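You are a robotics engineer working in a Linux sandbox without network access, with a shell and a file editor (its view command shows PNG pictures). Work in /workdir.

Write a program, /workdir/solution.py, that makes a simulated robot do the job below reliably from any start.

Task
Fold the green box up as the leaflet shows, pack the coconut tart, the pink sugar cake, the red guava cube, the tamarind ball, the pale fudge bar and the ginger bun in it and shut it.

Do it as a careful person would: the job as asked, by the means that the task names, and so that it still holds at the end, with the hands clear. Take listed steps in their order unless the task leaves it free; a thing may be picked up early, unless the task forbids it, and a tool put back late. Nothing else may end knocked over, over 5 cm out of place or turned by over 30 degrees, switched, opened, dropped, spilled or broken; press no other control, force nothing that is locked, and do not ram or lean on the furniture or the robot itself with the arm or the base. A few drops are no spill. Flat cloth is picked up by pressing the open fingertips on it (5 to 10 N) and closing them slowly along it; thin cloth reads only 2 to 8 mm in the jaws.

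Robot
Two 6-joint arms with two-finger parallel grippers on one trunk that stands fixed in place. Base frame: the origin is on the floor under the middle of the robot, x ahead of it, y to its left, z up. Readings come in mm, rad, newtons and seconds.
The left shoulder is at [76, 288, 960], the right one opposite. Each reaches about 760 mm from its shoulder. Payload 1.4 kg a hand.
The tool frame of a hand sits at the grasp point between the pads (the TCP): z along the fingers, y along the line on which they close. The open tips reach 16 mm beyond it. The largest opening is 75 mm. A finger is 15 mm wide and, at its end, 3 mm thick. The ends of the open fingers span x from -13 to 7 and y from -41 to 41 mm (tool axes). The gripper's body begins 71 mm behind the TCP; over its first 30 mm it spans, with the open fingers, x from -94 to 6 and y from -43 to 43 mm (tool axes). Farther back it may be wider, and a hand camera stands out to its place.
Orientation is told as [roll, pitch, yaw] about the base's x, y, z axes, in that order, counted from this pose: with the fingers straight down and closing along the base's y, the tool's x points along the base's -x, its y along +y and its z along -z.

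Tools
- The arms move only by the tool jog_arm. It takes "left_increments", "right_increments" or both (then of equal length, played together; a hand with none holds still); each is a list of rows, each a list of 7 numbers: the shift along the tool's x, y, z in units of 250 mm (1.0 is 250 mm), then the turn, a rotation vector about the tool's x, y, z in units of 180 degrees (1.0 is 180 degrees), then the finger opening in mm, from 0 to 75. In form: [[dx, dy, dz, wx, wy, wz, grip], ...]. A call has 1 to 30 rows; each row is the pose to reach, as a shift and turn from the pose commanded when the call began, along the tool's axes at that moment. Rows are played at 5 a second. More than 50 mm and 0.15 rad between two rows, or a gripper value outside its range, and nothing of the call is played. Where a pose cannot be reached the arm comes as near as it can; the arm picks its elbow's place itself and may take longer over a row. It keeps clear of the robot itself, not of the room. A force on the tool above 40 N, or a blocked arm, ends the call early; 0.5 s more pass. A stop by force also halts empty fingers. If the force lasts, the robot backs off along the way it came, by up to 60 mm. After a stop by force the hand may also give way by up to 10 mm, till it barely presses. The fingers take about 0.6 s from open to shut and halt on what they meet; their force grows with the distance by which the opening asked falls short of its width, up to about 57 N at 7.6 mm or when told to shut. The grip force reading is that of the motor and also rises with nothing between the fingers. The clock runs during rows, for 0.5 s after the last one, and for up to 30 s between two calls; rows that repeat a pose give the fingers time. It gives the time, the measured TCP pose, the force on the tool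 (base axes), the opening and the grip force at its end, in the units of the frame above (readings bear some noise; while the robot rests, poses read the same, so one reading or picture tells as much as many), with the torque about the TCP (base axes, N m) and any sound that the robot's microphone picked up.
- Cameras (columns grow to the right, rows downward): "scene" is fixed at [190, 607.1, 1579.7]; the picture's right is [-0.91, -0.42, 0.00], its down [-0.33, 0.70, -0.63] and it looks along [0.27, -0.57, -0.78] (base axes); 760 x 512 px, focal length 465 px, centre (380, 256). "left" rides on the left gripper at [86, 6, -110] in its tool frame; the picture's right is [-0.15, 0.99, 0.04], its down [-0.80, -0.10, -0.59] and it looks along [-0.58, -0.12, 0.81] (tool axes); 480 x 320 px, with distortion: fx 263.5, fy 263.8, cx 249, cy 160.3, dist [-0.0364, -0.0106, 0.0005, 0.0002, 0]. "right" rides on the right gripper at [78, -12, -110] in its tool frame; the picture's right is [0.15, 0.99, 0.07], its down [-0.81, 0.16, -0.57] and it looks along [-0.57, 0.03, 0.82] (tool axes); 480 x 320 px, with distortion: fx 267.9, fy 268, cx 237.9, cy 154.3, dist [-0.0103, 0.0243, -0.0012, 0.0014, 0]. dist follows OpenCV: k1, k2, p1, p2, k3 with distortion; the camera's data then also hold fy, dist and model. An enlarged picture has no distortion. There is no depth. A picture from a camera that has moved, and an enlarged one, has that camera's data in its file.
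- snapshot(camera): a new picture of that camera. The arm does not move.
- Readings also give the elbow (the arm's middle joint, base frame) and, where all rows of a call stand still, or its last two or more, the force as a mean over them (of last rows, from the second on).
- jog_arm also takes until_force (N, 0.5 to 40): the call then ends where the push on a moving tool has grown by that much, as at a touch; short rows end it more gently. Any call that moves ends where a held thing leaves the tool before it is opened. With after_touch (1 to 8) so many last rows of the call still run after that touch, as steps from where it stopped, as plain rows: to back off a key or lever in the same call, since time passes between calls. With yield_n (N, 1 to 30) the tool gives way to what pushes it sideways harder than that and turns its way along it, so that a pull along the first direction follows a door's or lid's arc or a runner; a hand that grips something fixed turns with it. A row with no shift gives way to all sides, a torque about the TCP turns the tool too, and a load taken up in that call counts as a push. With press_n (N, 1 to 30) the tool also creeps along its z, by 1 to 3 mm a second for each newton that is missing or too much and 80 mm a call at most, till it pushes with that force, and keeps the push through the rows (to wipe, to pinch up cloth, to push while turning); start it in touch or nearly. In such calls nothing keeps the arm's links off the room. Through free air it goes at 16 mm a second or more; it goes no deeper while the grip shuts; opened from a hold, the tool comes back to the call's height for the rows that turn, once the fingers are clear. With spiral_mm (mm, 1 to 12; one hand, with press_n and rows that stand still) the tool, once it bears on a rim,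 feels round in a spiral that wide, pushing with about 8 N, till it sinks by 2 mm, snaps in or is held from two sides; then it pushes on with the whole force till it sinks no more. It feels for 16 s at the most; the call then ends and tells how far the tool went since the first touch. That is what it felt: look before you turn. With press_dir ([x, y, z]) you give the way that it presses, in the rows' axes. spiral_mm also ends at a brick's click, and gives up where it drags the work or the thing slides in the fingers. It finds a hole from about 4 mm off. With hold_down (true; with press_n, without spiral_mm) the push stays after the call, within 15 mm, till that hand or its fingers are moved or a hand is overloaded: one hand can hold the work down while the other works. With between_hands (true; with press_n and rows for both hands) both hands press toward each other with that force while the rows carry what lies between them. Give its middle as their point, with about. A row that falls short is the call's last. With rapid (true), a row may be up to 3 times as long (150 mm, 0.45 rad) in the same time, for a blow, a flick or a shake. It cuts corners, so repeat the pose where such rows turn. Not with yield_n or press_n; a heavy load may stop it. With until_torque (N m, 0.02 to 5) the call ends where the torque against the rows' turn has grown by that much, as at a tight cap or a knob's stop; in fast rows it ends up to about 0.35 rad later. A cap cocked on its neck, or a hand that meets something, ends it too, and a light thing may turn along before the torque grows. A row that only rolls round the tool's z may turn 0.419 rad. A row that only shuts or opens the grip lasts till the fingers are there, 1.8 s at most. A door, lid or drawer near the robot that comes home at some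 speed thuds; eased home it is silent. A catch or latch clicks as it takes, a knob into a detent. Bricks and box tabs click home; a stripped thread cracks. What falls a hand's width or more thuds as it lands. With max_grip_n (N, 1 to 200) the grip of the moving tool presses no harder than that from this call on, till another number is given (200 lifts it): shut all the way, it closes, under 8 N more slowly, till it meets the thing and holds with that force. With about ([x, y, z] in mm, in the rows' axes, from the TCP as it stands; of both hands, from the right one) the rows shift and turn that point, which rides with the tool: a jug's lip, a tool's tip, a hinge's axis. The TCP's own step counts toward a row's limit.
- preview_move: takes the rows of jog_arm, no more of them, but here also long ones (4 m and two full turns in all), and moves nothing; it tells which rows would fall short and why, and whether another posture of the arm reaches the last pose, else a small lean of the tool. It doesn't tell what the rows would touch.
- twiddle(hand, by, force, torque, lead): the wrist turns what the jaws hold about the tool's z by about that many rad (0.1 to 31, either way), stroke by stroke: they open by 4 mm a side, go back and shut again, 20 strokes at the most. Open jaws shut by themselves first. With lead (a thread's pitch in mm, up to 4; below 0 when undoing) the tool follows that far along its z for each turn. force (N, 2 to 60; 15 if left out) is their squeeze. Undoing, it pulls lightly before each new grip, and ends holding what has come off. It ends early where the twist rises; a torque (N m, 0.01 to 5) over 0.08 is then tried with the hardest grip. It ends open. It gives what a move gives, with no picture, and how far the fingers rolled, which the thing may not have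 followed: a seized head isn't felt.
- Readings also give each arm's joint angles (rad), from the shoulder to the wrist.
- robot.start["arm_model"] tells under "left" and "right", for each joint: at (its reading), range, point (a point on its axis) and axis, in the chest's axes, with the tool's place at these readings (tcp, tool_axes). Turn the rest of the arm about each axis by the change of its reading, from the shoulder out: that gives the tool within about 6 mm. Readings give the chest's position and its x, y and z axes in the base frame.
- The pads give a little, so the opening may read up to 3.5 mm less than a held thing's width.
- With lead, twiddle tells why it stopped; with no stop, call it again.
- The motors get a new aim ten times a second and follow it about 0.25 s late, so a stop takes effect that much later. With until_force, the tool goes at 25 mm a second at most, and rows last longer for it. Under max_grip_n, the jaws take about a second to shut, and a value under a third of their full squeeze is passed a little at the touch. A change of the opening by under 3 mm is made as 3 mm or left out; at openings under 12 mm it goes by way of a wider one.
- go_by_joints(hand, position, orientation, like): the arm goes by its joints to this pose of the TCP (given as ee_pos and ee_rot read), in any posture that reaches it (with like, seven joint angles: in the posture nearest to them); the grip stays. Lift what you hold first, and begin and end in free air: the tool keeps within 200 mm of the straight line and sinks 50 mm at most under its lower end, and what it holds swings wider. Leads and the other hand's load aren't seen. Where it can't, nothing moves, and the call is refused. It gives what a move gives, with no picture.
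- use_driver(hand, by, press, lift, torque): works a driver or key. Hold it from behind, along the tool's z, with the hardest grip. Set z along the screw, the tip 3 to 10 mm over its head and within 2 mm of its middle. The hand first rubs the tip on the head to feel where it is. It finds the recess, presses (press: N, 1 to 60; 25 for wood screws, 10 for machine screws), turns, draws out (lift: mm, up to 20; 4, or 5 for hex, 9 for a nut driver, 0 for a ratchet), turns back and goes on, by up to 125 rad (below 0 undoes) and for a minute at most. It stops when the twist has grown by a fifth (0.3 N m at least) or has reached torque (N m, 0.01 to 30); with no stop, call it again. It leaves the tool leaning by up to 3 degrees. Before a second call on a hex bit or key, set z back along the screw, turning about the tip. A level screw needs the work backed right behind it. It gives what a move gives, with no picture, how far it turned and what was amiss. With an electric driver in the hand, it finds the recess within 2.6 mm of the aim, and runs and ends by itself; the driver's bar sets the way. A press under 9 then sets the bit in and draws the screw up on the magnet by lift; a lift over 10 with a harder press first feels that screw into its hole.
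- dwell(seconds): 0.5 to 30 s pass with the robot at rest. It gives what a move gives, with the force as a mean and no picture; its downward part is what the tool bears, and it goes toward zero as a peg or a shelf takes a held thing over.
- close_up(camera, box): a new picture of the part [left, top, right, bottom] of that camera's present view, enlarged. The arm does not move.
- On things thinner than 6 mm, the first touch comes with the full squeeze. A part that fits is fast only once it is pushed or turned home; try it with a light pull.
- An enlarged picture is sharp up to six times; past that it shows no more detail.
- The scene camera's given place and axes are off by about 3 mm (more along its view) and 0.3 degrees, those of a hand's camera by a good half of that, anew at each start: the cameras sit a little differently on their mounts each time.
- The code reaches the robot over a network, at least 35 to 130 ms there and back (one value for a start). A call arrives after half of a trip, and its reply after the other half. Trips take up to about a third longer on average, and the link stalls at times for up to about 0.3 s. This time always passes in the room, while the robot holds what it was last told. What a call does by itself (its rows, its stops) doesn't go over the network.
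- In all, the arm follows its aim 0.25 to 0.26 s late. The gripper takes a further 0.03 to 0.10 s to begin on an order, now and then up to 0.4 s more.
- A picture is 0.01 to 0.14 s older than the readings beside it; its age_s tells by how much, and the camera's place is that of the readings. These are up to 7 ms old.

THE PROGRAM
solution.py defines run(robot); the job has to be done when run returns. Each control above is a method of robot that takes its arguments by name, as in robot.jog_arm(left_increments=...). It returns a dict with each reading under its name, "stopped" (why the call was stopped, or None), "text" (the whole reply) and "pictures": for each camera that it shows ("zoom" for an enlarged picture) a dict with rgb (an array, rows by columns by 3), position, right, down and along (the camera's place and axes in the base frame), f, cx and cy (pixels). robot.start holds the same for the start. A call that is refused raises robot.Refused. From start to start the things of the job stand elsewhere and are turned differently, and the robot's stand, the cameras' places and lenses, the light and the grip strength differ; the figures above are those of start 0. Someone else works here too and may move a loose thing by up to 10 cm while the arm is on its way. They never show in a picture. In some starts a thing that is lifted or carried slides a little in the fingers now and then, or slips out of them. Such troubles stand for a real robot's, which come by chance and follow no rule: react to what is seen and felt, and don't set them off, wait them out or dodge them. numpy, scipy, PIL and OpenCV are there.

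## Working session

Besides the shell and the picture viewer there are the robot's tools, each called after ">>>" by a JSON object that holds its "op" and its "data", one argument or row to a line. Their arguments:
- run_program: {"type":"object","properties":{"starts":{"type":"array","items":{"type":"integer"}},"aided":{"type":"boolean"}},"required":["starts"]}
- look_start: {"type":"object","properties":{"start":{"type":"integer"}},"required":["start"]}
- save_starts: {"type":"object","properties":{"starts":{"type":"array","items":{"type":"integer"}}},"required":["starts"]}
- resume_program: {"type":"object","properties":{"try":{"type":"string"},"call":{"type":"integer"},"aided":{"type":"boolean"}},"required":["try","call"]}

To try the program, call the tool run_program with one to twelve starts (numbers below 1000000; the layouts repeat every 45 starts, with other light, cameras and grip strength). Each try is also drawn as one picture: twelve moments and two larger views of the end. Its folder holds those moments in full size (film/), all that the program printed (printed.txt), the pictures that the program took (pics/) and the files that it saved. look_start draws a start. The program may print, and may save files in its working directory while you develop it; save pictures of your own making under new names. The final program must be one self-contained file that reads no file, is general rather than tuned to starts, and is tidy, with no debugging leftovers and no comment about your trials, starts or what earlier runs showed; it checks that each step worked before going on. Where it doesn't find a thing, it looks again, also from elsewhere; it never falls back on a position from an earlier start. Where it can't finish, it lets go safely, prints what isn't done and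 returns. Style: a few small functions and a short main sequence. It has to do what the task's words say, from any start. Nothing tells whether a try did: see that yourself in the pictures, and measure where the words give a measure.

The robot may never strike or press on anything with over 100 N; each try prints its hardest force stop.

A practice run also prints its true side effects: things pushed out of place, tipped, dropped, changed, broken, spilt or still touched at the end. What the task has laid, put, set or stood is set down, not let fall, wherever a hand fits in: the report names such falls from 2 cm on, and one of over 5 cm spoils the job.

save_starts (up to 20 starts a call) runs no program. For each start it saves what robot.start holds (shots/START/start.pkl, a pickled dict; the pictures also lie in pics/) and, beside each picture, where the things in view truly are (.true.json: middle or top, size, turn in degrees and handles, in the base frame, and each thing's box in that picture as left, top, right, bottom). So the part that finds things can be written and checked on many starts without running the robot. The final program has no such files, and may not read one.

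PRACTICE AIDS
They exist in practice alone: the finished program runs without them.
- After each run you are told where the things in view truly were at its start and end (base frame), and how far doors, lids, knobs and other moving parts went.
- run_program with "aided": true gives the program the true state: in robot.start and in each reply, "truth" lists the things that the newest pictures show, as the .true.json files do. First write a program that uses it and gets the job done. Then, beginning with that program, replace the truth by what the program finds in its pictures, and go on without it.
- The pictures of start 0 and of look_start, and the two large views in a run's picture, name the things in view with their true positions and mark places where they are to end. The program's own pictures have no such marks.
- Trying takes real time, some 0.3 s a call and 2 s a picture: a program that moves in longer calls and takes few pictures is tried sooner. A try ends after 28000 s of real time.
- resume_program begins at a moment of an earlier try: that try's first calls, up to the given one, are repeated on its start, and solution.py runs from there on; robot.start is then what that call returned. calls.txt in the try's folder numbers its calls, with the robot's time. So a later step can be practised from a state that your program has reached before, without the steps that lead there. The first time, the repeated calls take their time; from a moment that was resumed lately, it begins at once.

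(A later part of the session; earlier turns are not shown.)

```bash
cd /workdir && cat src/e_fold.py
```

```text
# ---------------------------------------------------------------- folding

SIDES = "near side", "far side"
WORK_Y, ROLL_Y, LID_Y = 280, 242, 168
PACKING, CLOSING = (365, 170), (420, 205, 66)


class Crease:
    """Hand poses across one panel's crease. Tilt leans the hand the way that the panel folds."""

    def __init__(self, place, name, along=20, slant=0):
        panel = PANELS[name]
        spot, camera = {"side": (along * Y, Y if place.yaw > -12 else -Y),
                        "wing": (212 * Y, -Y), "flap": (-25 * X, -X)}[name[-4:]]
        self.level = turn(X, slant) @ upright(camera)
        self.place, self.hinge, self.out = place, panel.hinge + spot, panel.out
        self.width = ((panel.outline - panel.hinge[:2]) @ panel.out[:2]).max()

    def way(self, u, z, tilt, grip, press=0.0, lever=0.0):
        return Way(self.place.at(*(self.hinge + u * self.out + z * Z)),
                   self.place.R @ turn(np.cross(self.out, Z), tilt) @ self.level,
                   grip, -press * Z, lever * self.level[:, 1] @ self.out)

    def straddle(self, inside, tilt, span, z=CARD, press=0.0):
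        """The inner fingertip is this far inside the crease."""
        u, rise = polar(tilt) * span / 2
        return self.way(u - inside, z + rise, tilt, span, press, -span / 2)

    def outer(self, u, z, tilt, span):
        """The outer fingertip is this far outside the crease."""
        return self.way(*([u, z] - polar(tilt) * span / 2), tilt, span)

    def pinch(self, angle, radius, grip=0.0, z=2.0):
        u, rise = radius * polar(angle)
        return self.way(u, z + rise, angle - 90, grip)


def most(arm, way_at, values):
    """The first of the values whose way point is within reach."""
    for value in values:
        if arm.solve(way_at(value)) is not None:
            return value
    raise Trouble(f"the {arm.name} hand cannot reach its work")


def sprung(angle):
    """Where a crease comes to rest after it was held at an angle."""
    return max(0, min(0.59 * angle, angle - 14))


def stroke(arm, crease, rest):
    """Pin the card with one fingertip and lever the panel's edge up with the other."""
    inside = 69 - crease.width * polar(rest)[0]
    land = crease.straddle(inside, -6, 75, z=7, press=4)
    arm.go(crease.straddle(inside, -6, 75, z=40))
    arm.settle(crease.straddle(inside, -6, 75, z=22))
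    arm.go(land._replace(force=0 * Z), land._replace(lever=-land.lever),
           crease.straddle(inside, -3.5, 75, press=27)._replace(lever=0.3 * land.lever), speed=30)
    arm.grip(0, 19, 1.0)
    way = crease.straddle(min(inside, inside + arm.width - 67), 10, arm.width)
    arm.go(way._replace(grip=0, force=-27 * (Z + 0.2 * crease.place.R @ crease.out)), speed=40, wait=4)
    arm.grip(75)
    arm.go(arm.way._replace(force=0 * Z), crease.straddle(inside, 0, 75, z=45))


def catch(arm, crease, rest):
    """Take a raised panel by its faces. Gives the radius at which it is held."""
    edge, top = crease.width * polar(rest)
    tilt = most(arm, lambda t: crease.outer(edge + 20, 4, t - 3, 50), range(int(np.clip(rest - 60, -25, 0)), 10, 3))
    z = max(0, 4 + 30 * polar(tilt)[1], top - 30)
    low, held = crease.outer(max(edge - 7, 7), z, tilt, 13), crease.pinch(90 + tilt, crease.width - top + z - 4)
    arm.swing(crease.outer(edge + 20, top + 35, tilt, 55))
    arm.settle(crease.outer(edge + 16, z + 8, tilt, 55))
    press = -np.interp(apart(low.p, arm.points[0]), [200, 340], [0, 9]) * Z * (rest < 45)  # a bent arm is stiff
    arm.go(crease.outer(edge + 8, z, tilt, 48), crease.outer(max(edge - 2, 14), z, tilt, 32)._replace(force=press),
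           crease.outer(max(edge - 4, 14), z + 2, tilt, 22)._replace(force=press),
           low._replace(force=0.7 * press), speed=35, max_grip_n=200)
    arm.grip(0, wait=0)
    arm.go(held, speed=60, wait=0.6)
    if not 1 < arm.width < 7:
        raise Trouble("the fingers missed the panel")
    return (arm.pose()[0][2] - crease.place.origin[2] - 2) / polar(tilt)[0]


def inspect(arm, box, name):
    """Measure a panel from above its crease."""
    crease = Crease(box.place, name)
    arm.swing(first(arm, (crease.straddle(inside, 0, 75, z=100) for inside in (55, 75, 95))))
    box.look(hand_view(arm), name)
    return Crease(box.place, name)


def fold_up(arm, box, name, angle, enough, goal):
    """Raise a panel off the table, carry the box to a place by it, bend it to an angle and let it spring back."""
    crease = inspect(arm, box, name)
    for strokes in range(9):
        if box[name] > 23 - 1.3 * strokes:
            break
        stroke(arm, crease, box[name])
        box[name] += 0.3 * (28 - box[name])
        crease = inspect(arm, box, name)
    for _ in range(2):
        if box[name] < enough:
            radius = catch(arm, crease, box[name])
            arm.go(crease.pinch(90, radius), speed=80)
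            carry(arm, box, goal)
            crease.place = goal
            angle = most(arm, lambda a: crease.pinch(a + 3, radius), range(angle, 80, -1))
            box[name] = sprung(angle)
            arc = [crease.pinch(a, radius) for a in np.linspace(88, angle, 4)]
            arm.go(*arc, speed=70, wait=10)
            arm.go(*arc[::-1], speed=100)
            arm.settle(arc[0], 4)
            arm.grip(60)
            arm.go(crease.pinch(88, 80, 60))
            crease, angle = inspect(arm, box, name), angle + 5
    if box[name] < enough - 8:
        raise Trouble(f"the {name} stands at only {box[name]:.0f} degrees")


def carry(arm, box, goal):
    """Slide the held box to a place. It is drawn clear of the things beside and behind it before it is turned."""
    start, way = box.place, arm.way
    gap = goal.at(*MIDDLE) - start.at(*MIDDLE)
    via = start._replace(origin=start.origin + [min(gap[0], -0.3 * abs(start.yaw)), max(gap[1], 0), 0])
    ways = []
    for share in np.linspace(0, 1, 2 + int(abs(goal.yaw - start.yaw) / 15)):
        place = via.toward(goal, share)
        R = place.R @ start.R.T
        ways.append(way._replace(p=place.origin + R @ (way.p - start.origin) + 2 * Z, R=R @ way.R))
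    arm.go(*ways, speed=80)
    box.place = goal


def drag(arm, box, goal, spot):
    """Slide the box to a place, without turning it, with the open fingertips pressed on a spot."""
    start, box.place = box.place, goal._replace(yaw=box.place.yaw)
    begin = Way(start.at(*spot, CARD), DOWN, 75)
    end = begin._replace(p=begin.p + (goal.origin - start.origin) * [1, 1.3, 0])  # the fingers slip sideways
    hold_down(arm, begin, 10)
    force = 4 * unit(end.p - begin.p) - 10 * Z
    arm.go(begin._replace(force=force), end._replace(force=force), speed=70, wait=0.4)
    arm.go(end._replace(force=-6 * Z), end, end._replace(p=end.p + 50 * Z), speed=80)


def bring(arm, box, goal, tolerance=10):
    """Move the box, by a standing side if it has one, until it is seen at the place."""
    for _ in range(6):
        place = box.place
        walls = [name for name in SIDES[::-1] if box[name] > 60 and box["base"] < 15
                 and arm.solve(Crease(place, name).pinch(box[name], 80)) is not None]
        if np.linalg.norm(place.origin - goal.origin) < tolerance and (not walls or abs(place.yaw - goal.yaw) < tolerance / 2):
            return
        if walls:
            pinch(arm, Crease(place, walls[0], -10).pinch(box[walls[0]], 27), 38)
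            carry(arm, box, goal)
            arm.settle(arm.way._replace(p=arm.way.p - 2 * Z), 3)
            release(arm, 38)
        else:
            spots = [(0, 200)] + [(0, 20), (-60, 60), (60, 60)] * int(box["base"] < 15)
            drag(arm, box, goal, min(spots, key=lambda spot: np.linalg.norm(place.at(*spot)[:2] - [390, 300])))
        survey(arm, box, (0, 170 if box["base"] > 15 else 20))
        tolerance += 2
    raise Trouble("the box does not slide into place")


def workable(arm, box, name):
    crease = Crease(box.place, name)
    return crease.outer(55, 0, 0, 0).p[0] > 242 and arm.solve(crease.outer(70, 40, -8, 55), margin=0.08) is not None


def sides_up(left, right, box):
    survey(left, box, (0, 20), *SIDES)
    for name in sorted(SIDES, key=lambda name: not workable(left, box, name)):
        lift_x, bend_x, enough = (412, 382, 79) if name == "near side" else (372, 393, 86)
        if box[name] < enough:
            if not workable(left, box, name):
                bring(left, box, box.place.moved(lift_x, WORK_Y))
            fold_up(left, box, name, 148, enough, box.place.moved(bend_x, WORK_Y))


def lean(direction, tilt):
    """Tool axes with the fingers leaning toward a direction, one above the other."""
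    across = np.cross(heading(direction), Z)
    return turn(across, tilt) @ upright(-across)


def drawn_back(way, distance, upward=0):
    return way._replace(p=way.p + distance * unit(upward * Z - way.R[:, 2]), force=0 * Z)


def clear_of(arm, way):
    """The way point drawn well back along the fingers, or as nearly so as the arm reaches."""
    ways = (drawn_back(way, distance, upward) for distance in (78, 60, 45, 25) for upward in (0, 2))
    return next((back for back in ways if arm.solve(back, margin=0.05) is not None), way)


def pinch(arm, way, opening, thickness=(1, 5), force=200):
    """Come down along the fingers onto a standing wall and take hold of it."""
    way = way._replace(grip=opening)
    arm.swing(clear_of(arm, way))
    arm.settle(drawn_back(way, 32), 3)
    arm.settle(way, 3)
    arm.grip(0, force, 0.8)
    if not thickness[0] < arm.width < thickness[1]:
        raise Trouble("the fingers missed the card")


def release(arm, opening=40):
    """Open, and draw back along the fingers."""
    arm.grip(opening)
    arm.go(clear_of(arm, arm.way))


def hold_down(arm, way, force):
    arm.swing(way._replace(p=way.p + 75 * Z))
    arm.settle(way._replace(p=way.p + 14 * Z), 4)
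    arm.go(way, way._replace(force=-force * Z), speed=30)


def stand_by(right, box):
    """The right hand waits in front of the box."""
    right.swing(Way(box.place.origin * Z + [340, min(box.place.origin[1] - 290, -40), 170], lean(80, 45), 0))


def ear_in(left, box, name):
    side, end = np.sign(PANELS[name].outline[0])
    place, wall = box.place, 106.5 + 29 * polar(box[PANELS[name].parent])[0]

    def way(angle, x=108.5):
        along = heading(end * (90 + side * angle))
        return Way(place.at(*(35 * along + [side * x, end * 78, 29])), upright(side * place.R @ along), 0)

    angles = np.linspace(max(box[name], 0), 150, 11)
    pinch(left, way(angles[0], wall + 2), 50)
    left.go(*map(way, angles), speed=130, wait=8)
    if left.width < 1:
        raise Trouble(f"the {name} slipped out")
    box[name] = box.seen[4 + INDEX[name]] = 88
    left.go(way(120), way(88), speed=130)
    release(left, 30)


def ears_in(left, right, box):
    bring(left, box, box.place.moved(388, WORK_Y))
    for side, which in (NEAR, "near "), (FAR, "far "):
        ears = [which + "front ear", which + "back ear"]
        if min(box[ear] for ear in ears) < 70:
            stand_by(right, box)
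            hold_down(right, Way(box.place.at(-side * 76, -160, CARD), lean(box.place.yaw + 88, 45), 0), 10)
            for ear in ears:
                if box[ear] < 70:
                    ear_in(left, box, ear)
            right.step(70 * Z)
            stand_by(right, box)
        survey(left, box, (35 + side * 85, 0))


def pitched(place, way, angle):
    """The way point turned up about the crease between base and back wall."""
    R, pivot = turn(place.R @ X, -angle), place.at(0, 81.5)
    return way._replace(p=pivot + R @ (way.p - pivot), R=R @ way.R)


def at_front(place, x, u, z, tilt, grip=0, aim=88):
    """The right hand's upper fingertip, `u` outside the front crease."""
    R = lean(place.yaw + aim, tilt)
    return Way(place.at(x, -81.5 - u, z) - grip / 2 * R[:, 1], R, grip, 0 * Z, grip / 2)


def under_rim(place, x, front, top, inner, tilt, **hand):
    """The fingertip on the outside of the inner wall, with the way to push as its force."""
    slope = front + top + inner
    rim = [0, CARD / 2] + 42.5 * polar(front) + 7.3 * polar(front + top) + 41 * polar(slope)
    touch = max(slope, 105 - tilt)
    way = at_front(place, x, *(rim - 15 * polar(touch) + 3 * polar(touch - 90)), tilt, **hand)
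    return way._replace(force=place.R @ [0, *polar(90 - slope)])


def follow(arm, way_at, keys, limit, ahead=4):
    """Push along a path through these keys, with the force raised until the card gives way."""
    path = [way_at(*key) for a, b in zip(keys, keys[1:])
            for key in np.linspace(a, b, int(np.linalg.norm(way_at(*a).p - way_at(*b).p) / 2), endpoint=False)]
    points, here, aside, push = np.array([way.p for way in path]), 0, 0 * Z, 1.5
    arm.go(path[0]._replace(force=0 * Z), speed=50)
    for _ in range(len(path) + 20):
        aim, normal = path[min(here + ahead, len(path) - 1)], path[here].force
        aside = aside - normal * (aside @ normal)
        arm.go(aim._replace(force=push * normal + aside), speed=60)
        p = arm.pose()[0]
        here = int(np.linalg.norm(points - p, axis=1).argmin())
        if here >= len(path) - 2:
            return
        aside = np.clip(aside + 0.08 * (points[here] - p), -9, 9)
        push = np.clip(push + 0.17 * (aim.p - p) @ normal, 0, limit)
    raise Trouble("the card does not give way")


FRONT = "front", "top", "inner"
LOCKED = 90, 81, 98, 90, 90


def front_wall_up(left, right, box):
    """Tip the box so that a finger gets under the front wall, and bend that up."""
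    if box["front"] > 20:
        return
    bring(left, box, box.place.moved(388, WORK_Y), tolerance=12)
    place = box.place
    wall = Crease(place, "near side", 35).pinch
    pinch(left, wall(box["near side"], 16), 45)
    left.go(*(pitched(place, wall(90, 16), angle) for angle in (0, 8, 19)), speed=60)
    right.swing(at_front(place, -30, 140, 65, 50, aim=80))
    right.settle(at_front(place, -30, 110, 25, 50, aim=80), 4)
    right.go(under_rim(place, -30, 24, 7, 6, 50, aim=80)._replace(force=0 * Z), speed=60)
    left.go(pitched(place, wall(90, 16), 8), wall(box["near side"], 16)._replace(force=-3 * Z), speed=40)
    follow(right, lambda *key: under_rim(place, -30, *key, aim=80), [(26, 7, 6, 50), (72, 7, 6, 50)], 9, ahead=6)
    right.go(right.way, wait=6)
    box["front"] = 33
    right.go(under_rim(place, -30, 50, 2, 2, 50, aim=80)._replace(force=0 * Z),
             at_front(place, -30, 90, 35, 50, aim=80), at_front(place, -30, 120, 60, 50, aim=80), speed=60)
    stand_by(right, box)
    carry(left, box, place.moved(388, ROLL_Y))
    release(left, 45)
    survey(left, box, (0, -60), "front")
    if box["front"] < 20:
        raise Trouble("the front wall lies flat again")


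def roll_keys(box, *keys):
    """Angles of the front creases from where they are now through these, each with the hand's tilt."""
    keys, rolled = np.array(keys), np.maximum(keys, [box[name] for name in FRONT] + [0])
    rolled[:, 3] = np.interp(rolled[:, :3].sum(1), keys[:, :3].sum(1), keys[:, 3])
    return rolled


def astride(place, u, z, tilt, grip, force):
    """The right hand's fingers on both sides of the front wall, pressing down."""
    return at_front(place, -65, u, z, tilt, grip, aim=90)._replace(force=-force * Z)


def roll_over(right, box):
    """Roll the wall's top and the inner wall in over the ears, and shut the fingers on both walls."""
    def rim(*key):
        return under_rim(box.place, -65, *key, grip=np.interp(key[3], [42, 54], [40, 10]), aim=90)

    way = functools.partial(astride, box.place)
    tilt = most(right, lambda tilt: way(-25, 30, tilt, 30, 0), range(6, 20))
    keys = roll_keys(box, (0, 0, 0, 54), (65, 6, 5, 45), (91, 7, 6, 36), (95, 45, 10, 33), (95, 72, 10, 32))
    begin = rim(*keys[0])._replace(force=0 * Z)
    right.swing(begin._replace(p=begin.p + box.place.R @ [0, -30, 25]))
    right.settle(begin._replace(p=begin.p + box.place.R @ [0, -14, 4]), 4)
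    follow(right, rim, keys, 14)
    box["front"], box["top"], box["inner"], right.clicks = 52, 55, 55, 0
    right.go(way(-36, 48, 31, 40, 7), way(-36, 38, 28, 40, 12), way(-33, 28, 24, 40, 17), speed=5, wait=1)
    right.go(way(-29, 22, tilt + 5, 35, 16), way(-20, 16, tilt, 25, 12), way(-4, 18, tilt, 0, 3),
             speed=15, wait=1, max_grip_n=200)


def lock_tabs(right, box):
    """Draw the box near enough to hold its front wall upright, and work the tabs into their slots."""
    box.place = box.place.moved(385, LID_Y)
    way = functools.partial(astride, box.place)
    z = right.pose()[0][2] - box.place.origin[2] - 2
    right.go(right.way._replace(force=0 * Z), way(-4, z, -3, 0, 0), way(-4, z, -3, 0, 8), speed=50, wait=1)
    for squeeze, force in (20, 22), (28, 28), (14, 22), (40, 30):
        if right.clicks < 2:
            right.go(way(-10, 12, 0, 12, 0), speed=60, wait=0.4, max_grip_n=200)
            right.settle(way(-10, 27, 0, 12, 0), 3)
            right.go(way(-4, 27, 0, 0, 0), speed=999, wait=0.8)
            right.go(way(-4, 27, 0, 0, force), speed=25, wait=1.6, max_grip_n=squeeze)
    right.go(way(-4, 16, 0, 0, 0), speed=40)
    right.go(way(-10, 16, 0, 12, 0), speed=999)
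    right.go(way(-26, 20, 0, 45, 0), speed=30, max_grip_n=200)
    release(right, 45)


def front_wall_over(left, right, box):
    if box["front"] < 80:
        bring(left, box, box.place.moved(388, ROLL_Y), tolerance=14)
        walls = (Crease(box.place, "near side", 42, slant).pinch for slant in range(-30, -15, 2))
        wall = most(left, lambda wall: drawn_back(wall(box["near side"], 20), 40), walls)
        pinch(left, wall(box["near side"], 20), 40)
        left.go(wall(91, 20), wall(91, 20)._replace(force=-15 * Z), speed=30)
        roll_over(right, box)
        left.go(wall(89, 20), speed=30)
        release(left)
    else:
        rest(left, 0.6)
        pinch(right, astride(box.place, -4, 16, 0, 0, 0), 45, thickness=(6, 14))
    lock_tabs(right, box)
    stand_by(right, box)
    box.seen = box.state.copy()
    box["front"], box["top"], box["inner"], box["near side"], box["far side"] = LOCKED
    view = survey(left, box, (0, -60), *FRONT, *SIDES)
    if box["front"] < 80 or not right.clicks:
        raise Trouble("the tabs do not hold")
    box["front"], box["top"], box["inner"], box["near side"], box["far side"] = LOCKED
    box.look(view)


def prop(place, angle, back=0):
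    """The right hand's fingers under the tipped base."""
    y, z = 125 * polar(angle)
    return Way(place.at(-25, 81.5 - y - back, z - 4), lean(place.yaw + 75, 68), 0)


def back_wall_up(left, right, box):
    """Tip the tray up against its lid, which stays on the table, and prop it there."""
    def way(place, angle, lift=0.0):
        hold = pitched(place, Way(place.at(0, -77.8, 18), place.R @ turn(Y, -22) @ DOWN, 0), angle)
        return hold._replace(p=hold.p + lift * Z)

    if box["base"] > 30:
        return
    pinch(left, way(box.place, 0), 45, thickness=(6, 12))
    left.go(way(box.place, 0, 3), way(box.place.moved(385, LID_Y), 0, 3), speed=80)
    place = box.place = box.place.moved(385, LID_Y)
    angle = most(left, lambda a: way(place, a + 3), range(90, 50, -2))
    left.go(*(way(place, a) for a in np.linspace(0, angle, 9)), wait=4)
    right.swing(prop(place, 47, back=90))
    right.settle(prop(place, 47), 3)
    left.go(*(way(place, a) for a in np.linspace(angle, 49, 4)))
    box["base"], box["back"] = 45, 0
    release(left, 45)
    survey(left, box, (0, 170), "base")
    if box["base"] < 30:
        raise Trouble("the tray does not stay tipped")


def wings_up(left, right, box):
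    for name, x in ("far wing", 385), ("near wing", 425):
        if box[name] < 42:
            if not workable(left, box, name):
                bring(left, box, box.place.moved(x, LID_Y))
            fold_up(left, box, name, 92, 45, box.place.moved(810 - x, LID_Y))


def flap_in(left, right, box):
    """Fold the lid's flap over, and press its crease flat so that it stays in."""
    fold_up(left, box, "flap", 140, 76, box.place.moved(385, LID_Y))
    way = functools.partial(Crease(box.place, "flap").straddle, 48, 20)
    left.swing(way(70, z=60))
    left.settle(way(70, z=15), 3)
    left.go(way(70), way(70, press=18), speed=30)
    left.go(way(21, press=18), speed=20, wait=6, max_grip_n=200)
    left.go(way(70, press=18), speed=30)
    left.go(way(70), way(70, z=60))
    box["flap"] = 98
    survey(left, box, (0, 240), "flap")
    if box["flap"] < 88:
        raise Trouble("the flap does not stay in")


def set_down(left, right, box):
    """Lift the lid by its flap, so that the tray sinks onto the table."""
    def way(place, angle):
        return pitched(place, Crease(place, "flap").pinch(box["flap"], 22), -angle)

    if box["base"] > 15:
        pinch(left, way(box.place, 0), 45)
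        right.step(-140 * box.place.R @ Y)
        left.go(*(way(box.place, angle) for angle in (15, 30, 40)), speed=80)
        box.place, box["base"], box["back"] = box.place.moved(*PACKING), 0, 37
        left.go(way(box.place, 40))
        release(left, 45)
    stand_by(right, box)
    survey(left, box, (0, 20), "back")
    if box["back"] < 25:
        raise Trouble("the back wall does not stay up")
```

```bash
cd /workdir && cat src/f_pack.py src/g_shut.py src/z_main.py
```

```text
# ---------------------------------------------------------------- packing

# Tint is log(red / green), log(green / blue). Size and middle are those of the coloured part.
Kind = namedtuple("Kind", "tint size middle round")
KINDS = {"coconut tart": Kind((0.28, 0.5), (45, 45, 20), 10, True),
         "pink sugar cake": Kind((0.4, -0.17), (41, 35, 10), 18, False),
         "red guava cube": Kind((0.75, -0.06), (34, 32, 24), 12, False),
         "tamarind ball": Kind((0.25, 0.3), (36, 36, 27), 13, True),
         "pale fudge bar": Kind((0.11, 0.28), (46, 26, 21), 10, False),
         "ginger bun": Kind((0.33, 0.85), (48, 48, 23), 11, True)}
Sweet = namedtuple("Sweet", "name p yaw whole")
FLOOR, GENTLE = 3.5, 2
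SLOTS = [(x, y) for y in (36, -23) for x in (58, 0, -58)]


def patches(chart):
    """The patches of a chart that are wide enough for a sweet, parted at their necks."""
    cores, count = ndimage.label(ndimage.distance_transform_edt(chart) > 6.5, np.ones((3, 3)))
    gap, nearest = ndimage.distance_transform_edt(cores == 0, return_indices=True)
    labels = cores[tuple(nearest)] * chart * (gap < 14)
    return [labels == label + 1 for label in range(count)]


def sweets_in(view, table):
    """The sweets in a view, as patches warmer than what lies around them. A whole one shows just its outline."""
    grid = np.moveaxis(np.mgrid[180:840:1.5, -680:400:1.5, :1], 0, -1)[:, :, 0]
    pixels = view.project(grid + (table + FLOOR + 12) * Z)
    clear = sample(view.clear, pixels) > 0
    red, green, blue = (np.log(sample(plane, pixels, 1) + 0.01) for plane in np.moveaxis(view.rgb, 2, 0))
    warmth = cv2.medianBlur((red - np.minimum(green, blue)) * (red > green) * clear, 3)
    warmth = ndimage.white_tophat(warmth, 45)
    chart = ndimage.binary_fill_holes(warmth > np.clip(0.36 * ndimage.maximum_filter(warmth, 13), 0.12, 0.23))
    for blob in patches(chart):
        blob = ndimage.binary_opening(ndimage.binary_fill_holes(blob & (warmth > 0.52 * np.median(warmth[blob]))))
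        tint = np.median([red[blob] - green[blob], green[blob] - blue[blob]], axis=1)
        misfit, name, p, yaw = min(matched(view, pixels[blob], tint, name, table) for name in KINDS)
        if misfit < 16:
            yield Sweet(name, p, yaw, misfit < 6.5 and clear[ndimage.binary_dilation(blob)].all())


def matched(view, spots, tint, name, table):
    """How badly a blob fits a kind of sweet, with the place and turn that fit best."""
    kind, directions = KINDS[name], polar(np.arange(0, 180, 10))
    points = view.on_level(spots, table + FLOOR + kind.middle)
    p, yaws = points.mean(0), np.arange(0, 1 if kind.round else 180, 4)
    shape = np.array(list(itertools.product(np.linspace(-1, 1, 6 if kind.round else 2), repeat=3)))
    shape = (unit(shape) if kind.round else shape) * kind.size / 2
    shadows = np.array([view.on_level(view.project(p + shape @ turn(Z, yaw).T), p[2]) for yaw in yaws])
    excess = np.ptp(points[:, :2] @ directions, axis=0) - np.ptp(shadows[..., :2] @ directions, axis=1)
    misfits = excess.std(1) + 0.4 * np.abs(excess.mean(1))
    hue = np.log(complex(*tint) / complex(*kind.tint))
    return misfits.min() + np.hypot(3 * hue.real, 10 * hue.imag), name, p, yaws[misfits.argmin()]


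def bearing(arm, point):
    return np.degrees(np.arctan2(*(point - arm.points[0])[1::-1]))


def inside(box, sweet, margin=0):
    return (np.abs((sweet.p - box.place.origin) @ box.place.R)[:2] < np.add([105, 78], margin)).all()


def view_of(arm, target, height):
    """A picture of a point on the table from as straight above as the arm gets."""
    back = -heading(bearing(arm, target))
    ways = (gaze(arm, target, target + height * Z + gap * back, back) for gap in range(20, 400, 15))
    arm.swing(first(arm, (way for way in ways if way.p[2] > target[2] + 70)))
    return hand_view(arm)


def searching_views(right, box):
    """Views of the table from near to far, and last from the fixed camera."""
    floor = box.place.origin * Z
    for spot in ((370, -150), (480, -150), (600, -170), (690, -190), (450, -400), (590, -430),
                 (340, 10), (500, 30), (300, -200), (320, -430), (690, -420)):
        yield view_of(right, floor + [*spot, 15], 270)
    rest(right, 1.2)
    yield scene_view(right.robot, floor + list(itertools.product((270, 760), (-520, 60), [0])))


def grasps(arm, middle, floor, least, turns=range(-90, 91, 6)):
    """Ways to hold a thing from all sides, each with the least lean that is within reach."""
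    outward = bearing(arm, middle)
    for yaw in outward + np.array(turns):
        for tilt in range(least, 50, 3):
            R = turn(Z, yaw) @ turn(Y, -tilt) @ DOWN
            way = Way(middle + (floor + 0.09 * tilt - middle[2]) / R[2, 2] * R[:, 2] + 3 * R[:, 0], R, 0)
            if all(arm.solve(way._replace(p=way.p + step)) is not None for step in (5 * heading(outward), 60 * Z - 15 * R[:, 2])):
                if min(way.p[0] + (R @ arm.eye)[0], way.p[0] - 100 * R[0, 0]) > 205:
                    yield yaw, tilt, way
                break


def backed(arm, way, back, up):
    return shifted(arm, way, up * Z - back * way.R[:, 2])


def pick(right, box, sweet, others, least, tried):
    """Take a sweet lightly by two sides that are free. Gives the hand's lean, or None if the sweet is not there."""
    kind, table = KINDS[sweet.name], box.place.origin[2]

    def cost(yaw, tilt, way):
        skew = 0 if kind.round else abs((yaw - sweet.yaw + 45) % 90 - 45)
        tips = way.p + np.outer([-0.5, 0.5], span(yaw) * way.R[:, 1])
        crowded = sum(np.maximum(0, KINDS[other.name].size[0] / 2 + 14 - apart(tips, other.p)).sum() for other in others)
        repeated = sum(apart(way.p, old.p) < 25 and abs(way.R[:, 1] @ old.R[:, 1]) > 0.9 for old in tried)
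        return tilt + skew + 2 * crowded + 12 * repeated + 0.3 * span(yaw) + 0.1 * abs(yaw - bearing(right, way.p))

    def span(yaw):
        return min(75, 20 + (kind.size[0] if kind.round else np.abs(polar(yaw - sweet.yaw + 90)) @ kind.size[:2]))

    choices = list(grasps(right, sweet.p * [1, 1, 0] + (table + FLOOR + 11) * Z, table + FLOOR + 2, least))
    if not choices:
        return None
    yaw, tilt, way = min(choices, key=lambda choice: cost(*choice))
    right.swing(backed(right, way._replace(grip=75), 55, 20))
    right.settle(backed(right, way._replace(grip=75), 32, 14), 4)
    seen = min(sweets_in(hand_view(right), table), key=lambda other: apart(other.p, sweet.p), default=None)
    familiar = any(apart(way.p, old.p) < 15 for old in tried)
    tried.append(way)
    if seen and seen.whole and apart(seen.p, sweet.p) < 16:
        way = shifted(right, way, (seen.p - sweet.p) * [1, 1, 0])
    elif not familiar and not (seen and apart(seen.p, sweet.p) < 16):
        return None
    way = way._replace(grip=span(yaw))
    right.settle(backed(right, way, 30, 3), 3)
    right.settle(way, 3)
    right.grip(0, GENTLE, 1.4)
    right.settle(backed(right, right.way, 0, 3), 2.5)  # fingers that rub on the tray do not shut
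    for _ in range(4):
        width = right.width
        right.grip(0, GENTLE, 0.2)
        if width - right.width < 0.5:
            break
    return tilt


def berth(right, box, slot, tilt=0):
    """The lean and the way point for setting a sweet down in a slot, clear of the front wall."""
    least = min(tilt, 39 if slot[1] < 0 else 30)
    choices = list(grasps(right, box.place.at(*slot, CARD + 11), box.place.origin[2] + CARD + 1, least, (-12, 0, 12)))
    if not choices:
        raise Trouble("the right hand cannot reach into the box")
    return min(choices, key=lambda choice: choice[1] + 0.2 * abs(choice[0] - 55))[1:]


def put(right, way):
    right.swing(backed(right, way, 15, 55))
    right.settle(backed(right, way, 0, 32), 3)
    if right.width > 12:
        right.settle(way, 3)
    right.taken_at = None
    right.grip(right.width + 9, GENTLE)
    right.go(backed(right, right.way, 28, 8), backed(right, right.way, 50, 50))


def transfer(right, way):
    """Lift the held sweet and set it down. If it slips out, the hand goes up and it is looked for again."""
    right.taken_at = right.way
    try:
        right.go(backed(right, right.way, 0, 16), backed(right, right.way, 25, 42), speed=80, wait=0.6)
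        if right.width > 12:
            put(right, way)
    except Trouble as trouble:
        if "left the tool" not in str(trouble):
            raise
        right.taken_at = None
        right.go(backed(right, right.way._replace(grip=60), 40, 35))
    right.taken_at = None
    right.grip(75, GENTLE, 0)


def packed(left, box):
    """How many sweets the left hand's camera sees in the box, and the points that they cover."""
    view = survey(left, box, (8, 8), slant=5, side=100, distance=335)
    rest(left, 0.8)
    grid = np.moveaxis(np.mgrid[-102:102:1.5, -72:90:1.5, :1], 0, -1)[:, :, 0]
    pixels = view.project(box.place.at(0, 0, 18) + grid @ box.place.R.T)
    redness = sample(np.log(view.rgb[..., 0] / view.rgb[..., 1]), pixels, 1)
    chart = sample(view.clear, pixels) & (redness > 0.25 * np.percentile(redness, 25))
    chart = ndimage.binary_opening(chart, iterations=3)
    return len(patches(chart)), grid[chart]


def fetch(right, box, slot, tried):
    """Bring the nearest loose sweet to a slot. Tells whether there was one."""
    table = box.place.origin[2]
    for view in searching_views(right, box):
        loose = [sweet for sweet in sweets_in(view, table) if not inside(box, sweet, 8)]
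        for guess in sorted(loose, key=lambda sweet: apart(sweet.p, right.points[0])):
            near = sorted(sweets_in(view_of(right, guess.p, 205), table), key=lambda sweet: apart(sweet.p, guess.p))
            if near and apart(near[0].p, guess.p) < 30 and not inside(box, near[0], 8):
                tilt = pick(right, box, near[0], near[1:], max(0, berth(right, box, slot)[0] - 6), tried)
                if tilt is not None:
                    transfer(right, berth(right, box, slot, tilt)[1])
                return True
    return False


def pack(left, right, box):
    tried, count, area = [], 0, np.inf
    for _ in range(20):
        rest(right, -0.3)
        seen, covered = packed(left, box)
        count, area = max(seen, count + (len(covered) > area + 250)), len(covered)  # two that touch may look like one
        if count >= len(KINDS):
            return
        slot = max(SLOTS, key=lambda slot: apart(covered, [*slot, 0]).min(initial=24))
        if not fetch(right, box, slot, tried):
            break
    raise Trouble(f"only {count} sweets are seen in the box")


# ---------------------------------------------------------------- shutting

LID = "back", "lid", "near wing", "far wing"


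def on_lid(place, back, lid, x, along, depth):
    """A point so far along the lid from its crease, and so deep under it."""
    return place.at(x, *([81.5, CARD / 2] + 43.5 * polar(back) + along * polar(back + lid) + depth * polar(back + lid + 90)))


def lid_over(left, right, box):
    """Push the lid over until it stands up by itself. The right hand keeps the box from sliding."""
    def way(back, lid, tilt, off=0, beyond=0, force=0):
        slope = max(0, 109 - tilt - back - lid)
        along, depth = np.array([154 + beyond, -4 - off]) - 27 * polar(slope)
        R = place.R @ turn(X, -tilt) @ turn(Y, -15 - max(0, tilt) / 3) @ DOWN
        return Way(on_lid(place, back, lid, 0, along, depth), R, 0, force * place.R @ [0, *polar(back + lid + 90 + slope)])

    def stop(y, z):
        return Way(place.at(0, y, z), lean(place.yaw + 80, 48), 0)

    if box["back"] + box["lid"] > 62:
        return
    bring(left, box, box.place.moved(*PACKING), tolerance=20)
    place, now = box.place, (box["back"], box["lid"], 70 - box["back"] - box["lid"])
    right.swing(stop(-130, 90))
    right.settle(stop(-95, 30), 3)
    right.go(stop(-82, 30), speed=30)
    left.swing(way(*now, off=15, beyond=70))
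    left.go(way(*now, off=15))
    keys = (60, 3, 8), (75, 5, -9), (88, 8, -22), (88, 28, -22), (88, 45, -15), (88, 54, -8)
    left.go(way(*now), *(way(*key, force=2) for key in keys), speed=80, wait=10)
    box["back"], box["lid"] = 48, 26
    left.go(way(70, 45, -15), way(52, 30, -5), way(52, 28, -5, off=25), way(52, 28, -5, off=25, beyond=60), speed=60)
    right.go(stop(-110, 40), stop(-220, 150))
    survey(left, box, (0, 20), "back", "lid", slant=10)
    if box["back"] + box["lid"] < 62:
        raise Trouble("the lid does not stand up")


def at_wing(place, side, back, lid, off, squeeze, down):
    """Shut fingers laid on the outside of a wing."""
    tilt = np.interp(back + lid, [74, 150], [74, 3] if side == FAR else [43, -24])
    depth = np.interp(back + lid, [74, 150], [38, 30])
    R = place.R @ turn(X, -tilt) @ turn(Y, 21 * side) @ upright(Y)
    return Way(on_lid(place, back, lid, side * (101 + off), 92 + 6 * side, depth), R, 0, place.R @ [-side * squeeze, 0, -down])


def wings_in(left, right, box):
    """Squeeze the wings between both hands and lower the lid until they are between the side walls."""
    bring(left, box, box.place.moved(*CLOSING), tolerance=9)
    place, now, hands = box.place, np.array([box["back"], box["lid"]]), {left: FAR, right: NEAR}
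    for arm, side in hands.items():
        arm.swing(at_wing(place, side, *now, 70, 0, 0))
        arm.settle(at_wing(place, side, *now, 38, 0, 0), 3)
    keys = (*now, 28, 0, 0), (*(now + 3), 0, 8, 0), (72, 40, 0, 8, 0), (88, 50, 0, 8, 0.5), (90, 64, 0, 8, 1), (90, 72, 0, 8, 1)
    trims = np.zeros((2, 3))
    for key in np.vstack([np.linspace(a, b, 5)[1:] for a, b in zip(keys, keys[1:])]):
        ways = [at_wing(place, side, *key) for side in hands.values()]
        left.go_both(*([shifted(arm, way, place.R @ trim)] for arm, way, trim in zip(hands, ways, trims)), 3)
        misses = np.array([way.p - arm.pose()[0] for way, arm in zip(ways, hands)]) @ place.R
        misses[:, 0] = misses[:, 0].mean()
        misses[:, 2] -= misses[:, 2].mean() * (key[4] == 0)
        trims = np.clip(trims + 0.6 * misses, -25, 25)
    box.place = place = place._replace(origin=place.origin - misses[0, 0] * place.R @ X)
    back = (90, 70, 10), (90, 66, 32), (88, 45, 32), (72, 40, 32), (55, 30, 32)
    left.go_both(*([shifted(arm, at_wing(place, side, *angles, 0, 0, 0), side * off * place.R @ X)
                    for *angles, off in back] for arm, side in hands.items()), 4)
    box["back"], box["lid"], box["near wing"], box["far wing"] = 84, 65, 86, 86
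    overview(left, box, *LID)
    if not tucked(box):
        raise Trouble("the wings are not inside the walls")


def tucked(box):
    return box["back"] + box["lid"] > 130 and min(box["near wing"], box["far wing"]) > 72


def tuck_flap(left, box):
    """One fingertip lowers the lid while the other nudges the flap in behind the front wall."""
    def way(slope, along, tilt=3, force=1, up=0):
        R = box.place.R @ turn(X, tilt) @ upright(-X)
        return Way(on_lid(box.place, 88, slope - 88, 0, along, -2) - 35 * R[:, 1] + up * Z, R, 70, -force * Z, 35)

    now = box["back"] + box["lid"]
    low = np.clip(now, 159, 168)
    left.swing(way(now, 110, -6, 0, up=65))
    left.settle(way(now, 110, 0, 0, up=25), 4)
    left.settle(way(low, 108), 3)
    left.go(way(low, 72)._replace(force=1.5 * box.place.R @ Y - Z), speed=30)
    box["back"], box["lid"] = 86, 81
    follow(left, way, [(low, 72, 3), (172, 60, 3), (180, 66, -4)], 7)
    left.go(way(181, 70, -4, 10), speed=10, wait=4)
    left.go(way(179, 70, -4, 0), way(179, 70, -4, 0, up=60), speed=60)
    box["back"], box["lid"] = 90, 91


def shut(left, right, box):
    if box["back"] + box["lid"] < 130:
        wings_in(left, right, box)
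    tuck_flap(left, box)
    box.seen[[4 + INDEX[name] for name in LID]] = 48, 30, 55, 55  # where a lid goes that springs open
    overview(left, box, *LID)
    if not tucked(box) or box["back"] + box["lid"] < 174:
        raise Trouble("the lid is not shut")


# ---------------------------------------------------------------- the job

STEPS = [get_bearings, sides_up, ears_in, front_wall_up, front_wall_over, back_wall_up,
         wings_up, flap_in, set_down, pack, lid_over, shut]


def let_go(arm, box):
    """Put back a held sweet, stop pressing, open the hand and draw it clear."""
    if arm.taken_at:
        worked(box.robot, put, arm, arm.taken_at)
    arm.taken_at = None
    if arm.way.p[2] < box.place.origin[2] + 150:
        worked(box.robot, arm.step, arm.pose()[0] + 2 * Z - arm.way.p, speed=60)
        worked(box.robot, release, arm, 72)
    worked(box.robot, rest, arm, 0.3)


def find_again(left, box):
    """Look at the box with the fixed camera, and then with the hand's from one side after another."""
    moved = [name for name, i in INDEX.items() if box[name] != box.seen[4 + i]]
    for side in 180, 130, 230:
        if worked(box.robot, overview, left, box, *moved) and tucked(box):
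            return True
        if worked(box.robot, survey, left, box, (0, 170 if box["base"] > 15 else 0), *moved, side=side):
            return True
    return False


def attempt(step, left, right, box, tries=4):
    for _ in range(tries):
        if worked(box.robot, step, left, right, box):
            return True
        for arm in [left] if box["base"] > 30 else [right, left]:  # the right hand props a tipped tray
            let_go(arm, box)
        if step is not get_bearings and not find_again(left, box):
            break
    return False


def run(robot):
    box = Box(robot)
    left, right = Arm(robot, "left", box), Arm(robot, "right", box)
    left.other, right.other = right, left
    undone = list(itertools.dropwhile(lambda step: attempt(step, left, right, box), STEPS))
    for arm in left, right:
        let_go(arm, box)
    print("Not done: " + ", ".join(step.__name__ for step in undone) if undone else "The box is folded, packed and shut.")
```

```bash
cd /workdir && cat dev/harness.py dev/full.py dev/ed.py dev/ls.sh dev/lk.py dev/build.sh; ls dev
```

```text
import main,pickle,os,time,traceback,builtins
from main import *
cv2.setNumThreads(1)
np.set_printoptions(linewidth=200,suppress=True,precision=1)
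TRUE={'front':'front wall','top':'wall top','inner':'inner wall','back':'back wall','lid':'lid','flap':'lid flap'}
for a,b in(('near ','left '),('far ','right ')):
    for n in('side','front ear','back ear','wing'): TRUE[a+n]=b+n.replace('wing','lid wing')
G=dict(calls=0,frame=0*Z,step='',fix=False)
def say(*a):
    with open('log.txt','a') as f: builtins.print(G['calls'],*a,file=f)
main.print=lambda *a,**k:say('!!',*a)
class Proxy:
    def __init__(s,r): s.r,s.start,s.Refused=r,r.start,r.Refused
    def __getattr__(s,n):
        f=getattr(s.r,n)
        def call(**k):
            G['calls']+=1;r=f(**k);s.last=r
            if r.get('stopped'): say('stop',sys._getframe(3).f_code.co_name,r['stopped'][:100])
            if 'heard:' in r['text']: say('heard',r['text'].partition('heard:')[2].partition('\n')[0])
            return r
        return call
def truth(r):
    s=np.full(19,np.nan);T={t['name']:t for t in r.get('truth',[])}
    for n,t in TRUE.items():
        for k,v in T.items():
            if 'now' in v and k[10:]==t: s[4+INDEX[n]]=v['now']
    b=T.get('green box')
    if b:
        s[:2]=b['centre'][:2]-turn(Z,b['yaw'])[:2,1]*81.5*(1-polar(b['tilt'])[0])+G['frame'][:2];s[3]=b['yaw'];s[4]=b['tilt'];s[4+INDEX['back']]-=b['tilt']
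    return s
def diff(a,t):
    d=a-t;d[3]=(d[3]+90)%180-90;return d
_look=Box.look
def look(s,view,*moved,**k):
    prior=s.state.copy();err=None
    try: _look(s,view,*moved,**k)
    except Trouble as e: err=e
    t=truth(s.robot.last);d=diff(s.state,t)
    bad={n:(round(s[n]),round(t[4+i])) for n,i in INDEX.items() if abs(d[4+i])>4 or(n in moved and t[4+i]==t[4+i])}
    say('look',s.state[[0,1,3]].round(),'err',d[[0,1,3]],'sup %.2f'%G['fit'].support,bad,err or '')
    with open('looks.pkl','ab') as f: pickle.dump((G['calls'],G['step'],moved,prior,t,[*s.robot.last['pictures'].values()][0],G['view'].p,G['view'].R,np.packbits(G['view'].clear)),f)
    if G['fix'] and(err or(np.abs(d)>[7,7,9,4]+[9]*15).any()):
        say('FIXED');s.state=s.state-np.nan_to_num(d);s.seen=s.state.copy()
    elif err: raise err
    L=G['L'];pickle.dump((L,L.other,s,G['calls'],G['frame']),open('at%d.pkl'%G['calls'],'wb'))
Box.look=look
_fit=main.fit
def fit(view,*a,**k):
    f=_fit(view,*a,**k)
    if G.get('view') is not view or f.support>G['fit'].support: G.update(view=view,fit=f)
    return f
main.fit=fit
_cal=main.calibrate
def calibrate(arm,state,ways):
    G['frame']=0*Z;t=truth(G['start']);G['frame']=np.nan_to_num(state[:3]-t[:3])
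    _cal(arm,state,ways);say('cal',arm.name,(arm.offset*1000).round(),arm.shift,'frame',G['frame'])
main.calibrate=calibrate
def traced(name):
    f=getattr(main,name)
    def g(arm,*a,**k):
        try: return f(arm,*a,**k)
        finally: say(' ',name,'w',arm.width,'e',(arm.pose()[0]-arm.way.p).round(),'f',arm.way.force.round())
    setattr(main,name,g)
for n in('catch','pinch','follow'): traced(n)
Arm.taken_at=None
Arm.__getstate__=lambda s:{**s.__dict__,'robot':None,'reply':{k:v for k,v in s.reply.items() if k not in('pictures','truth')}}
Box.__getstate__=lambda s:{**s.__dict__,'robot':None,'last':None}
def go(robot,resume=None,at=None,until=None,fix=False,steps=None,tries=3):
    r=Proxy(robot);G['fix']=fix;names=[s.__name__ for s in STEPS]
    if robot.start['t']:
        import glob
        def gap(f): a=pickle.load(open(f,'rb'))[0].reply;return abs(a['t']-robot.start['t'])+sum(np.abs(np.subtract(a[k],robot.start[k])).sum() for k in('left_ee_pos','right_ee_pos'))
        f=min(glob.glob('/workdir/runs/*/%s.pkl'%('at%d'%at if at else resume)),key=gap);say(f,gap(f))
        L,R,box,G['calls'],G['frame']=pickle.load(open(f,'rb'));i=names.index(resume) if resume in names else 0
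        box.seen=getattr(box,'seen',box.state.copy());L.robot=R.robot=box.robot=r;q=L.q;L.read(robot.start);say('resumed',np.abs(q-L.q).max())
    else:
        G['start']=robot.start;box=Box(r);L,R=Arm(r,'left',box),Arm(r,'right',box);L.other,R.other=R,L;i=0
    t0=time.time();G['L']=L;L.box=R.box=box
    for step in steps or STEPS[i:]:
        G['step']=n=step.__name__;pickle.dump((L,R,box,G['calls'],G['frame']),open(n+'.pkl','wb'));say('STEP',n,'t',L.reply['t'],'real',round(time.time()-t0))
        if n==until: break
        try: ok=attempt(step,L,R,box,tries)
        except Exception: say(traceback.format_exc());ok=False
        if not ok: builtins.print('FAILED',n);break
    else: pickle.dump((L,R,box,G['calls'],G['frame']),open('end.pkl','wb'));say('END real',round(time.time()-t0))

def watch(box,names,arms=('right',),cam='right',when=lambda:True):
    _play=Arm.play
    def play(s,*a):
        _play(s,*a)
        if s.name in arms and when():
            t=truth(s.robot.snapshot(camera=cam or s.name));P=box.place;I=lambda v:' '.join('%.0f'%x for x in v)
            say('tip',I(P.R.T@(s.pose()[0]-P.origin)),'f',I(P.R.T@s.way.force),'w',s.width,'a',I(t[4+INDEX[n]] for n in names),'d',I(t[:2]-P.origin[:2]) )
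    Arm.play=play
def peek(box,names,funcs,cam=None):
    """log the true angles after each go() called straight from these functions"""
    on=[0];watch(box,names,('left','right'),cam,lambda:on[0]);_go=Arm.go
    def go(s,*a,**k):
        on[0]=sys._getframe(1).f_code.co_name in funcs
        try: _go(s,*a,**k)
        finally: on[0]=0
    Arm.go=go
import sys
def rel(box,s):
    T={t['name']:t for t in box.robot.last.get('truth',[]) if t['name'] in KINDS}
    if not T: return ''
    t=min(T.values(),key=lambda t:apart(t['centre']+G['frame'],s.p));return t['name'][:4],(s.p-t['centre']-G['frame'])[:2].round()
_sw=main.sweets_in
def sweets_in(view,table):
    r=list(_sw(view,table));G['sw']=r
    with open('sweets.pkl','ab') as f: pickle.dump((G['calls'],np.float16(view.rgb),view.K,view.p,view.R,np.packbits(view.clear),table),f)
    return r
main.sweets_in=sweets_in
_pick=main.pick
def pick(right,box,sweet,*a):
    e=rel(box,sweet);r=_pick(right,box,sweet,*a);s=min(G['sw'],key=lambda s:apart(s.p,sweet.p),default=None)
    say('pick',sweet.name[:4],int(sweet.whole),*e,s and(int(s.whole),(s.p-sweet.p)[:2].round()),'tilt',r,'w',right.width);return r
main.pick=pick
_packed=main.packed
def packed(left,box):
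    r=_packed(left,box);P=box.place
    say('in',r[0],len(r[1]),*['%s %d %d t%d'%(t['name'][:2],*((t['centre']+G['frame']-P.origin)@P.R)[:2],t['tilt']) for t in box.robot.last.get('truth',[]) if t['name'] in KINDS and t['centre'][1]>60][-6 if r[0]>4 else 9:]);return r
main.packed=packed

def spy_shut():
    I=lambda v:' '.join('%.0f'%x for x in v);_play=Arm.play;n=[0]
    def play(s,*a):
        _play(s,*a)
        f=sys._getframe(2).f_code.co_name;g=sys._getframe(3).f_code.co_name
        if G['step']=='shut' and (sys._getframe(1).f_code.co_name=='go_both' or 'tuck_flap' in (f,g,sys._getframe(4).f_code.co_name)):
            n[0]+=1
            if n[0]%2 and f!='tuck_flap': return
            t=truth(s.robot.snapshot(camera='left'));P=Place(np.r_[t[:2],s.box.state[2]],s.box.place.yaw+diff(t,s.box.state)[3])
            say('~',*[x for a in ([s,s.other] if f=='wings_in' else [s]) for x in (a.name[0],I(P.R.T@(a.pose()[0]-P.origin)))],'f',I(P.R.T@s.way.force),'a',I(t[4+INDEX[k]] for k in LID+('flap',)),'d',I(P.R.T[:2,:2]@(t[:2]-s.box.state[:2])),'%.0f'%(P.yaw-s.box.place.yaw))
    Arm.play=play

def spy_roll(rows=6,funcs=('roll_over',)):
    I=lambda v:' '.join('%.0f'%x for x in v);_play=Arm.play;n=[0]
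    def play(s,path,options,others=None):
        fr=[sys._getframe(k).f_code.co_name for k in (2,3)]
        if s.name!='right' or not set(fr)&set(funcs): return _play(s,path,options,others)
        for i in range(0,len(path),rows):
            _play(s,path[i:i+rows],options);n[0]+=1
            if fr[0]=='follow' and n[0]%3: continue
            t=truth(s.robot.snapshot(camera='right'));P=s.box.place
            say('~',I(P.R.T@(s.pose()[0]+s.width/2*s.pose()[1][:,1]-P.origin)+[0,81.5,0]),'w%.0f'%s.width,'f',I((P.R.T@s.way.force)[1:]),'a',I(t[4+INDEX[k]] for k in FRONT+('near front ear','near side','base')),'d',I(t[:2]-P.origin[:2]),'L',I(np.degrees(log(s.other.pose()[1]@s.other.way.R.T))))
    Arm.play=play
import sys
sys.path.insert(0,'/workdir/dev')
import harness,main
harness.spy_shut()
def run(robot): harness.go(robot,fix=False,tries=4)
def sub(f,a,b):
    import glob
    f,=glob.glob('/workdir/src/'+f+'_*.py') or [f]
    s=open(f).read();assert s.count(a)==1,(f,a,s.count(a));open(f,'w').write(s.replace(a,b))
# short log: troubles, stops, missed picks and bad looks
for d in /workdir/runs/$1_start${2:-*}; do echo -n "== ${d##*start}: "; python3 - $d <<'P'
import sys,re
out=[];picks=0
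for l in open(sys.argv[1]+'/log.txt'):
    w=l.split()
    if len(w)<2: continue
    if w[1]=='look':
        e=[abs(float(x)) for x in re.search(r'err \[(.*?)\]',l)[1].split()]
        a=[(n,x,y) for n,x,y in re.findall(r"'([a-z ]+)': \((-?\d+), (-?\d+)\)",l) if abs(int(x)-int(y))>11 and int(y)>-5]
        if max(e[:2])>10 or e[2]>4 or a or 'should' in l: out.append(f"{w[0]} look {' '.join(str(round(x)) for x in e if x==x)} {l.split('sup')[1][2:5]} {' '.join(' '.join(x) for x in a[:2])}{' X'*('should' in l)}")
    elif w[1]=='!!' and 'should' not in l: out.append(w[0]+' !'+l.split('!!')[1].strip()[:60])
    elif w[1]=='stop': out.append(' '.join(w[:3]))
    elif w[1]=='pick': picks+=1
    elif w[1]=='END' or not w[0].isdigit(): out.append(l.strip()[:80])
print(picks,'picks|'+'|'.join(out[:12]))
P
done; date
import sys;sys.path.insert(0,'/workdir/dev')
import main,pickle,glob
from main import *
cv2.setNumThreads(1)
np.set_printoptions(linewidth=200,suppress=True,precision=1)
def looks(pat):
    for f in sorted(glob.glob('/workdir/runs/%s/looks.pkl'%pat)):
        with open(f,'rb') as h:
            while 1:
                try: call,step,moved,prior,t,pic,p,R,clear=pickle.load(h)
                except EOFError: break
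                v=View(pic);v.p,v.R=p,R;v.clear=np.unpackbits(clear).reshape(v.clear.shape)
                yield f.split('/')[3],call,step,moved,prior,t,v
def diff(a,t):
    d=a-t;d[3]=(d[3]+90)%180-90;return d
cat /workdir/src/[a-z]_*.py > /workdir/dev/main.py
__pycache__
an1.py
an2.py
back1.py
build.sh
cal1.pkl
cal1.py
cal2.py
close1.py
clr.py
core.py
draw.py
dry.py
dry2.py
dry3.py
e_fold_v1.py
ed.py
ex.py
fing.py
fold.py
front1.py
front2.py
full.py
harness.py
keep.py
keep2.py
keep3.py
leaf.py
lg.sh
lib0.py
lib1.py
lk.py
lower1.py
lq.sh
ls.sh
main.py
mont.py
pack1.py
phase1.py
phase2.py
phase2b.py
phase2c.py
phase2d.py
pm.py
press1.py
r2.py
r3.py
r4.py
r5.py
r6.py
reach.py
showlook.py
showsw.py
steps.py
stroke_old.py
t1.py
t10.py
t11.py
t12.py
t13.py
t14.py
t2.pkl
t2.py
t3.py
t4.py
t5.py
t6.py
t7.py
t8.py
t9.py
top.py
tuck1.py
u.py
wings2.py
```

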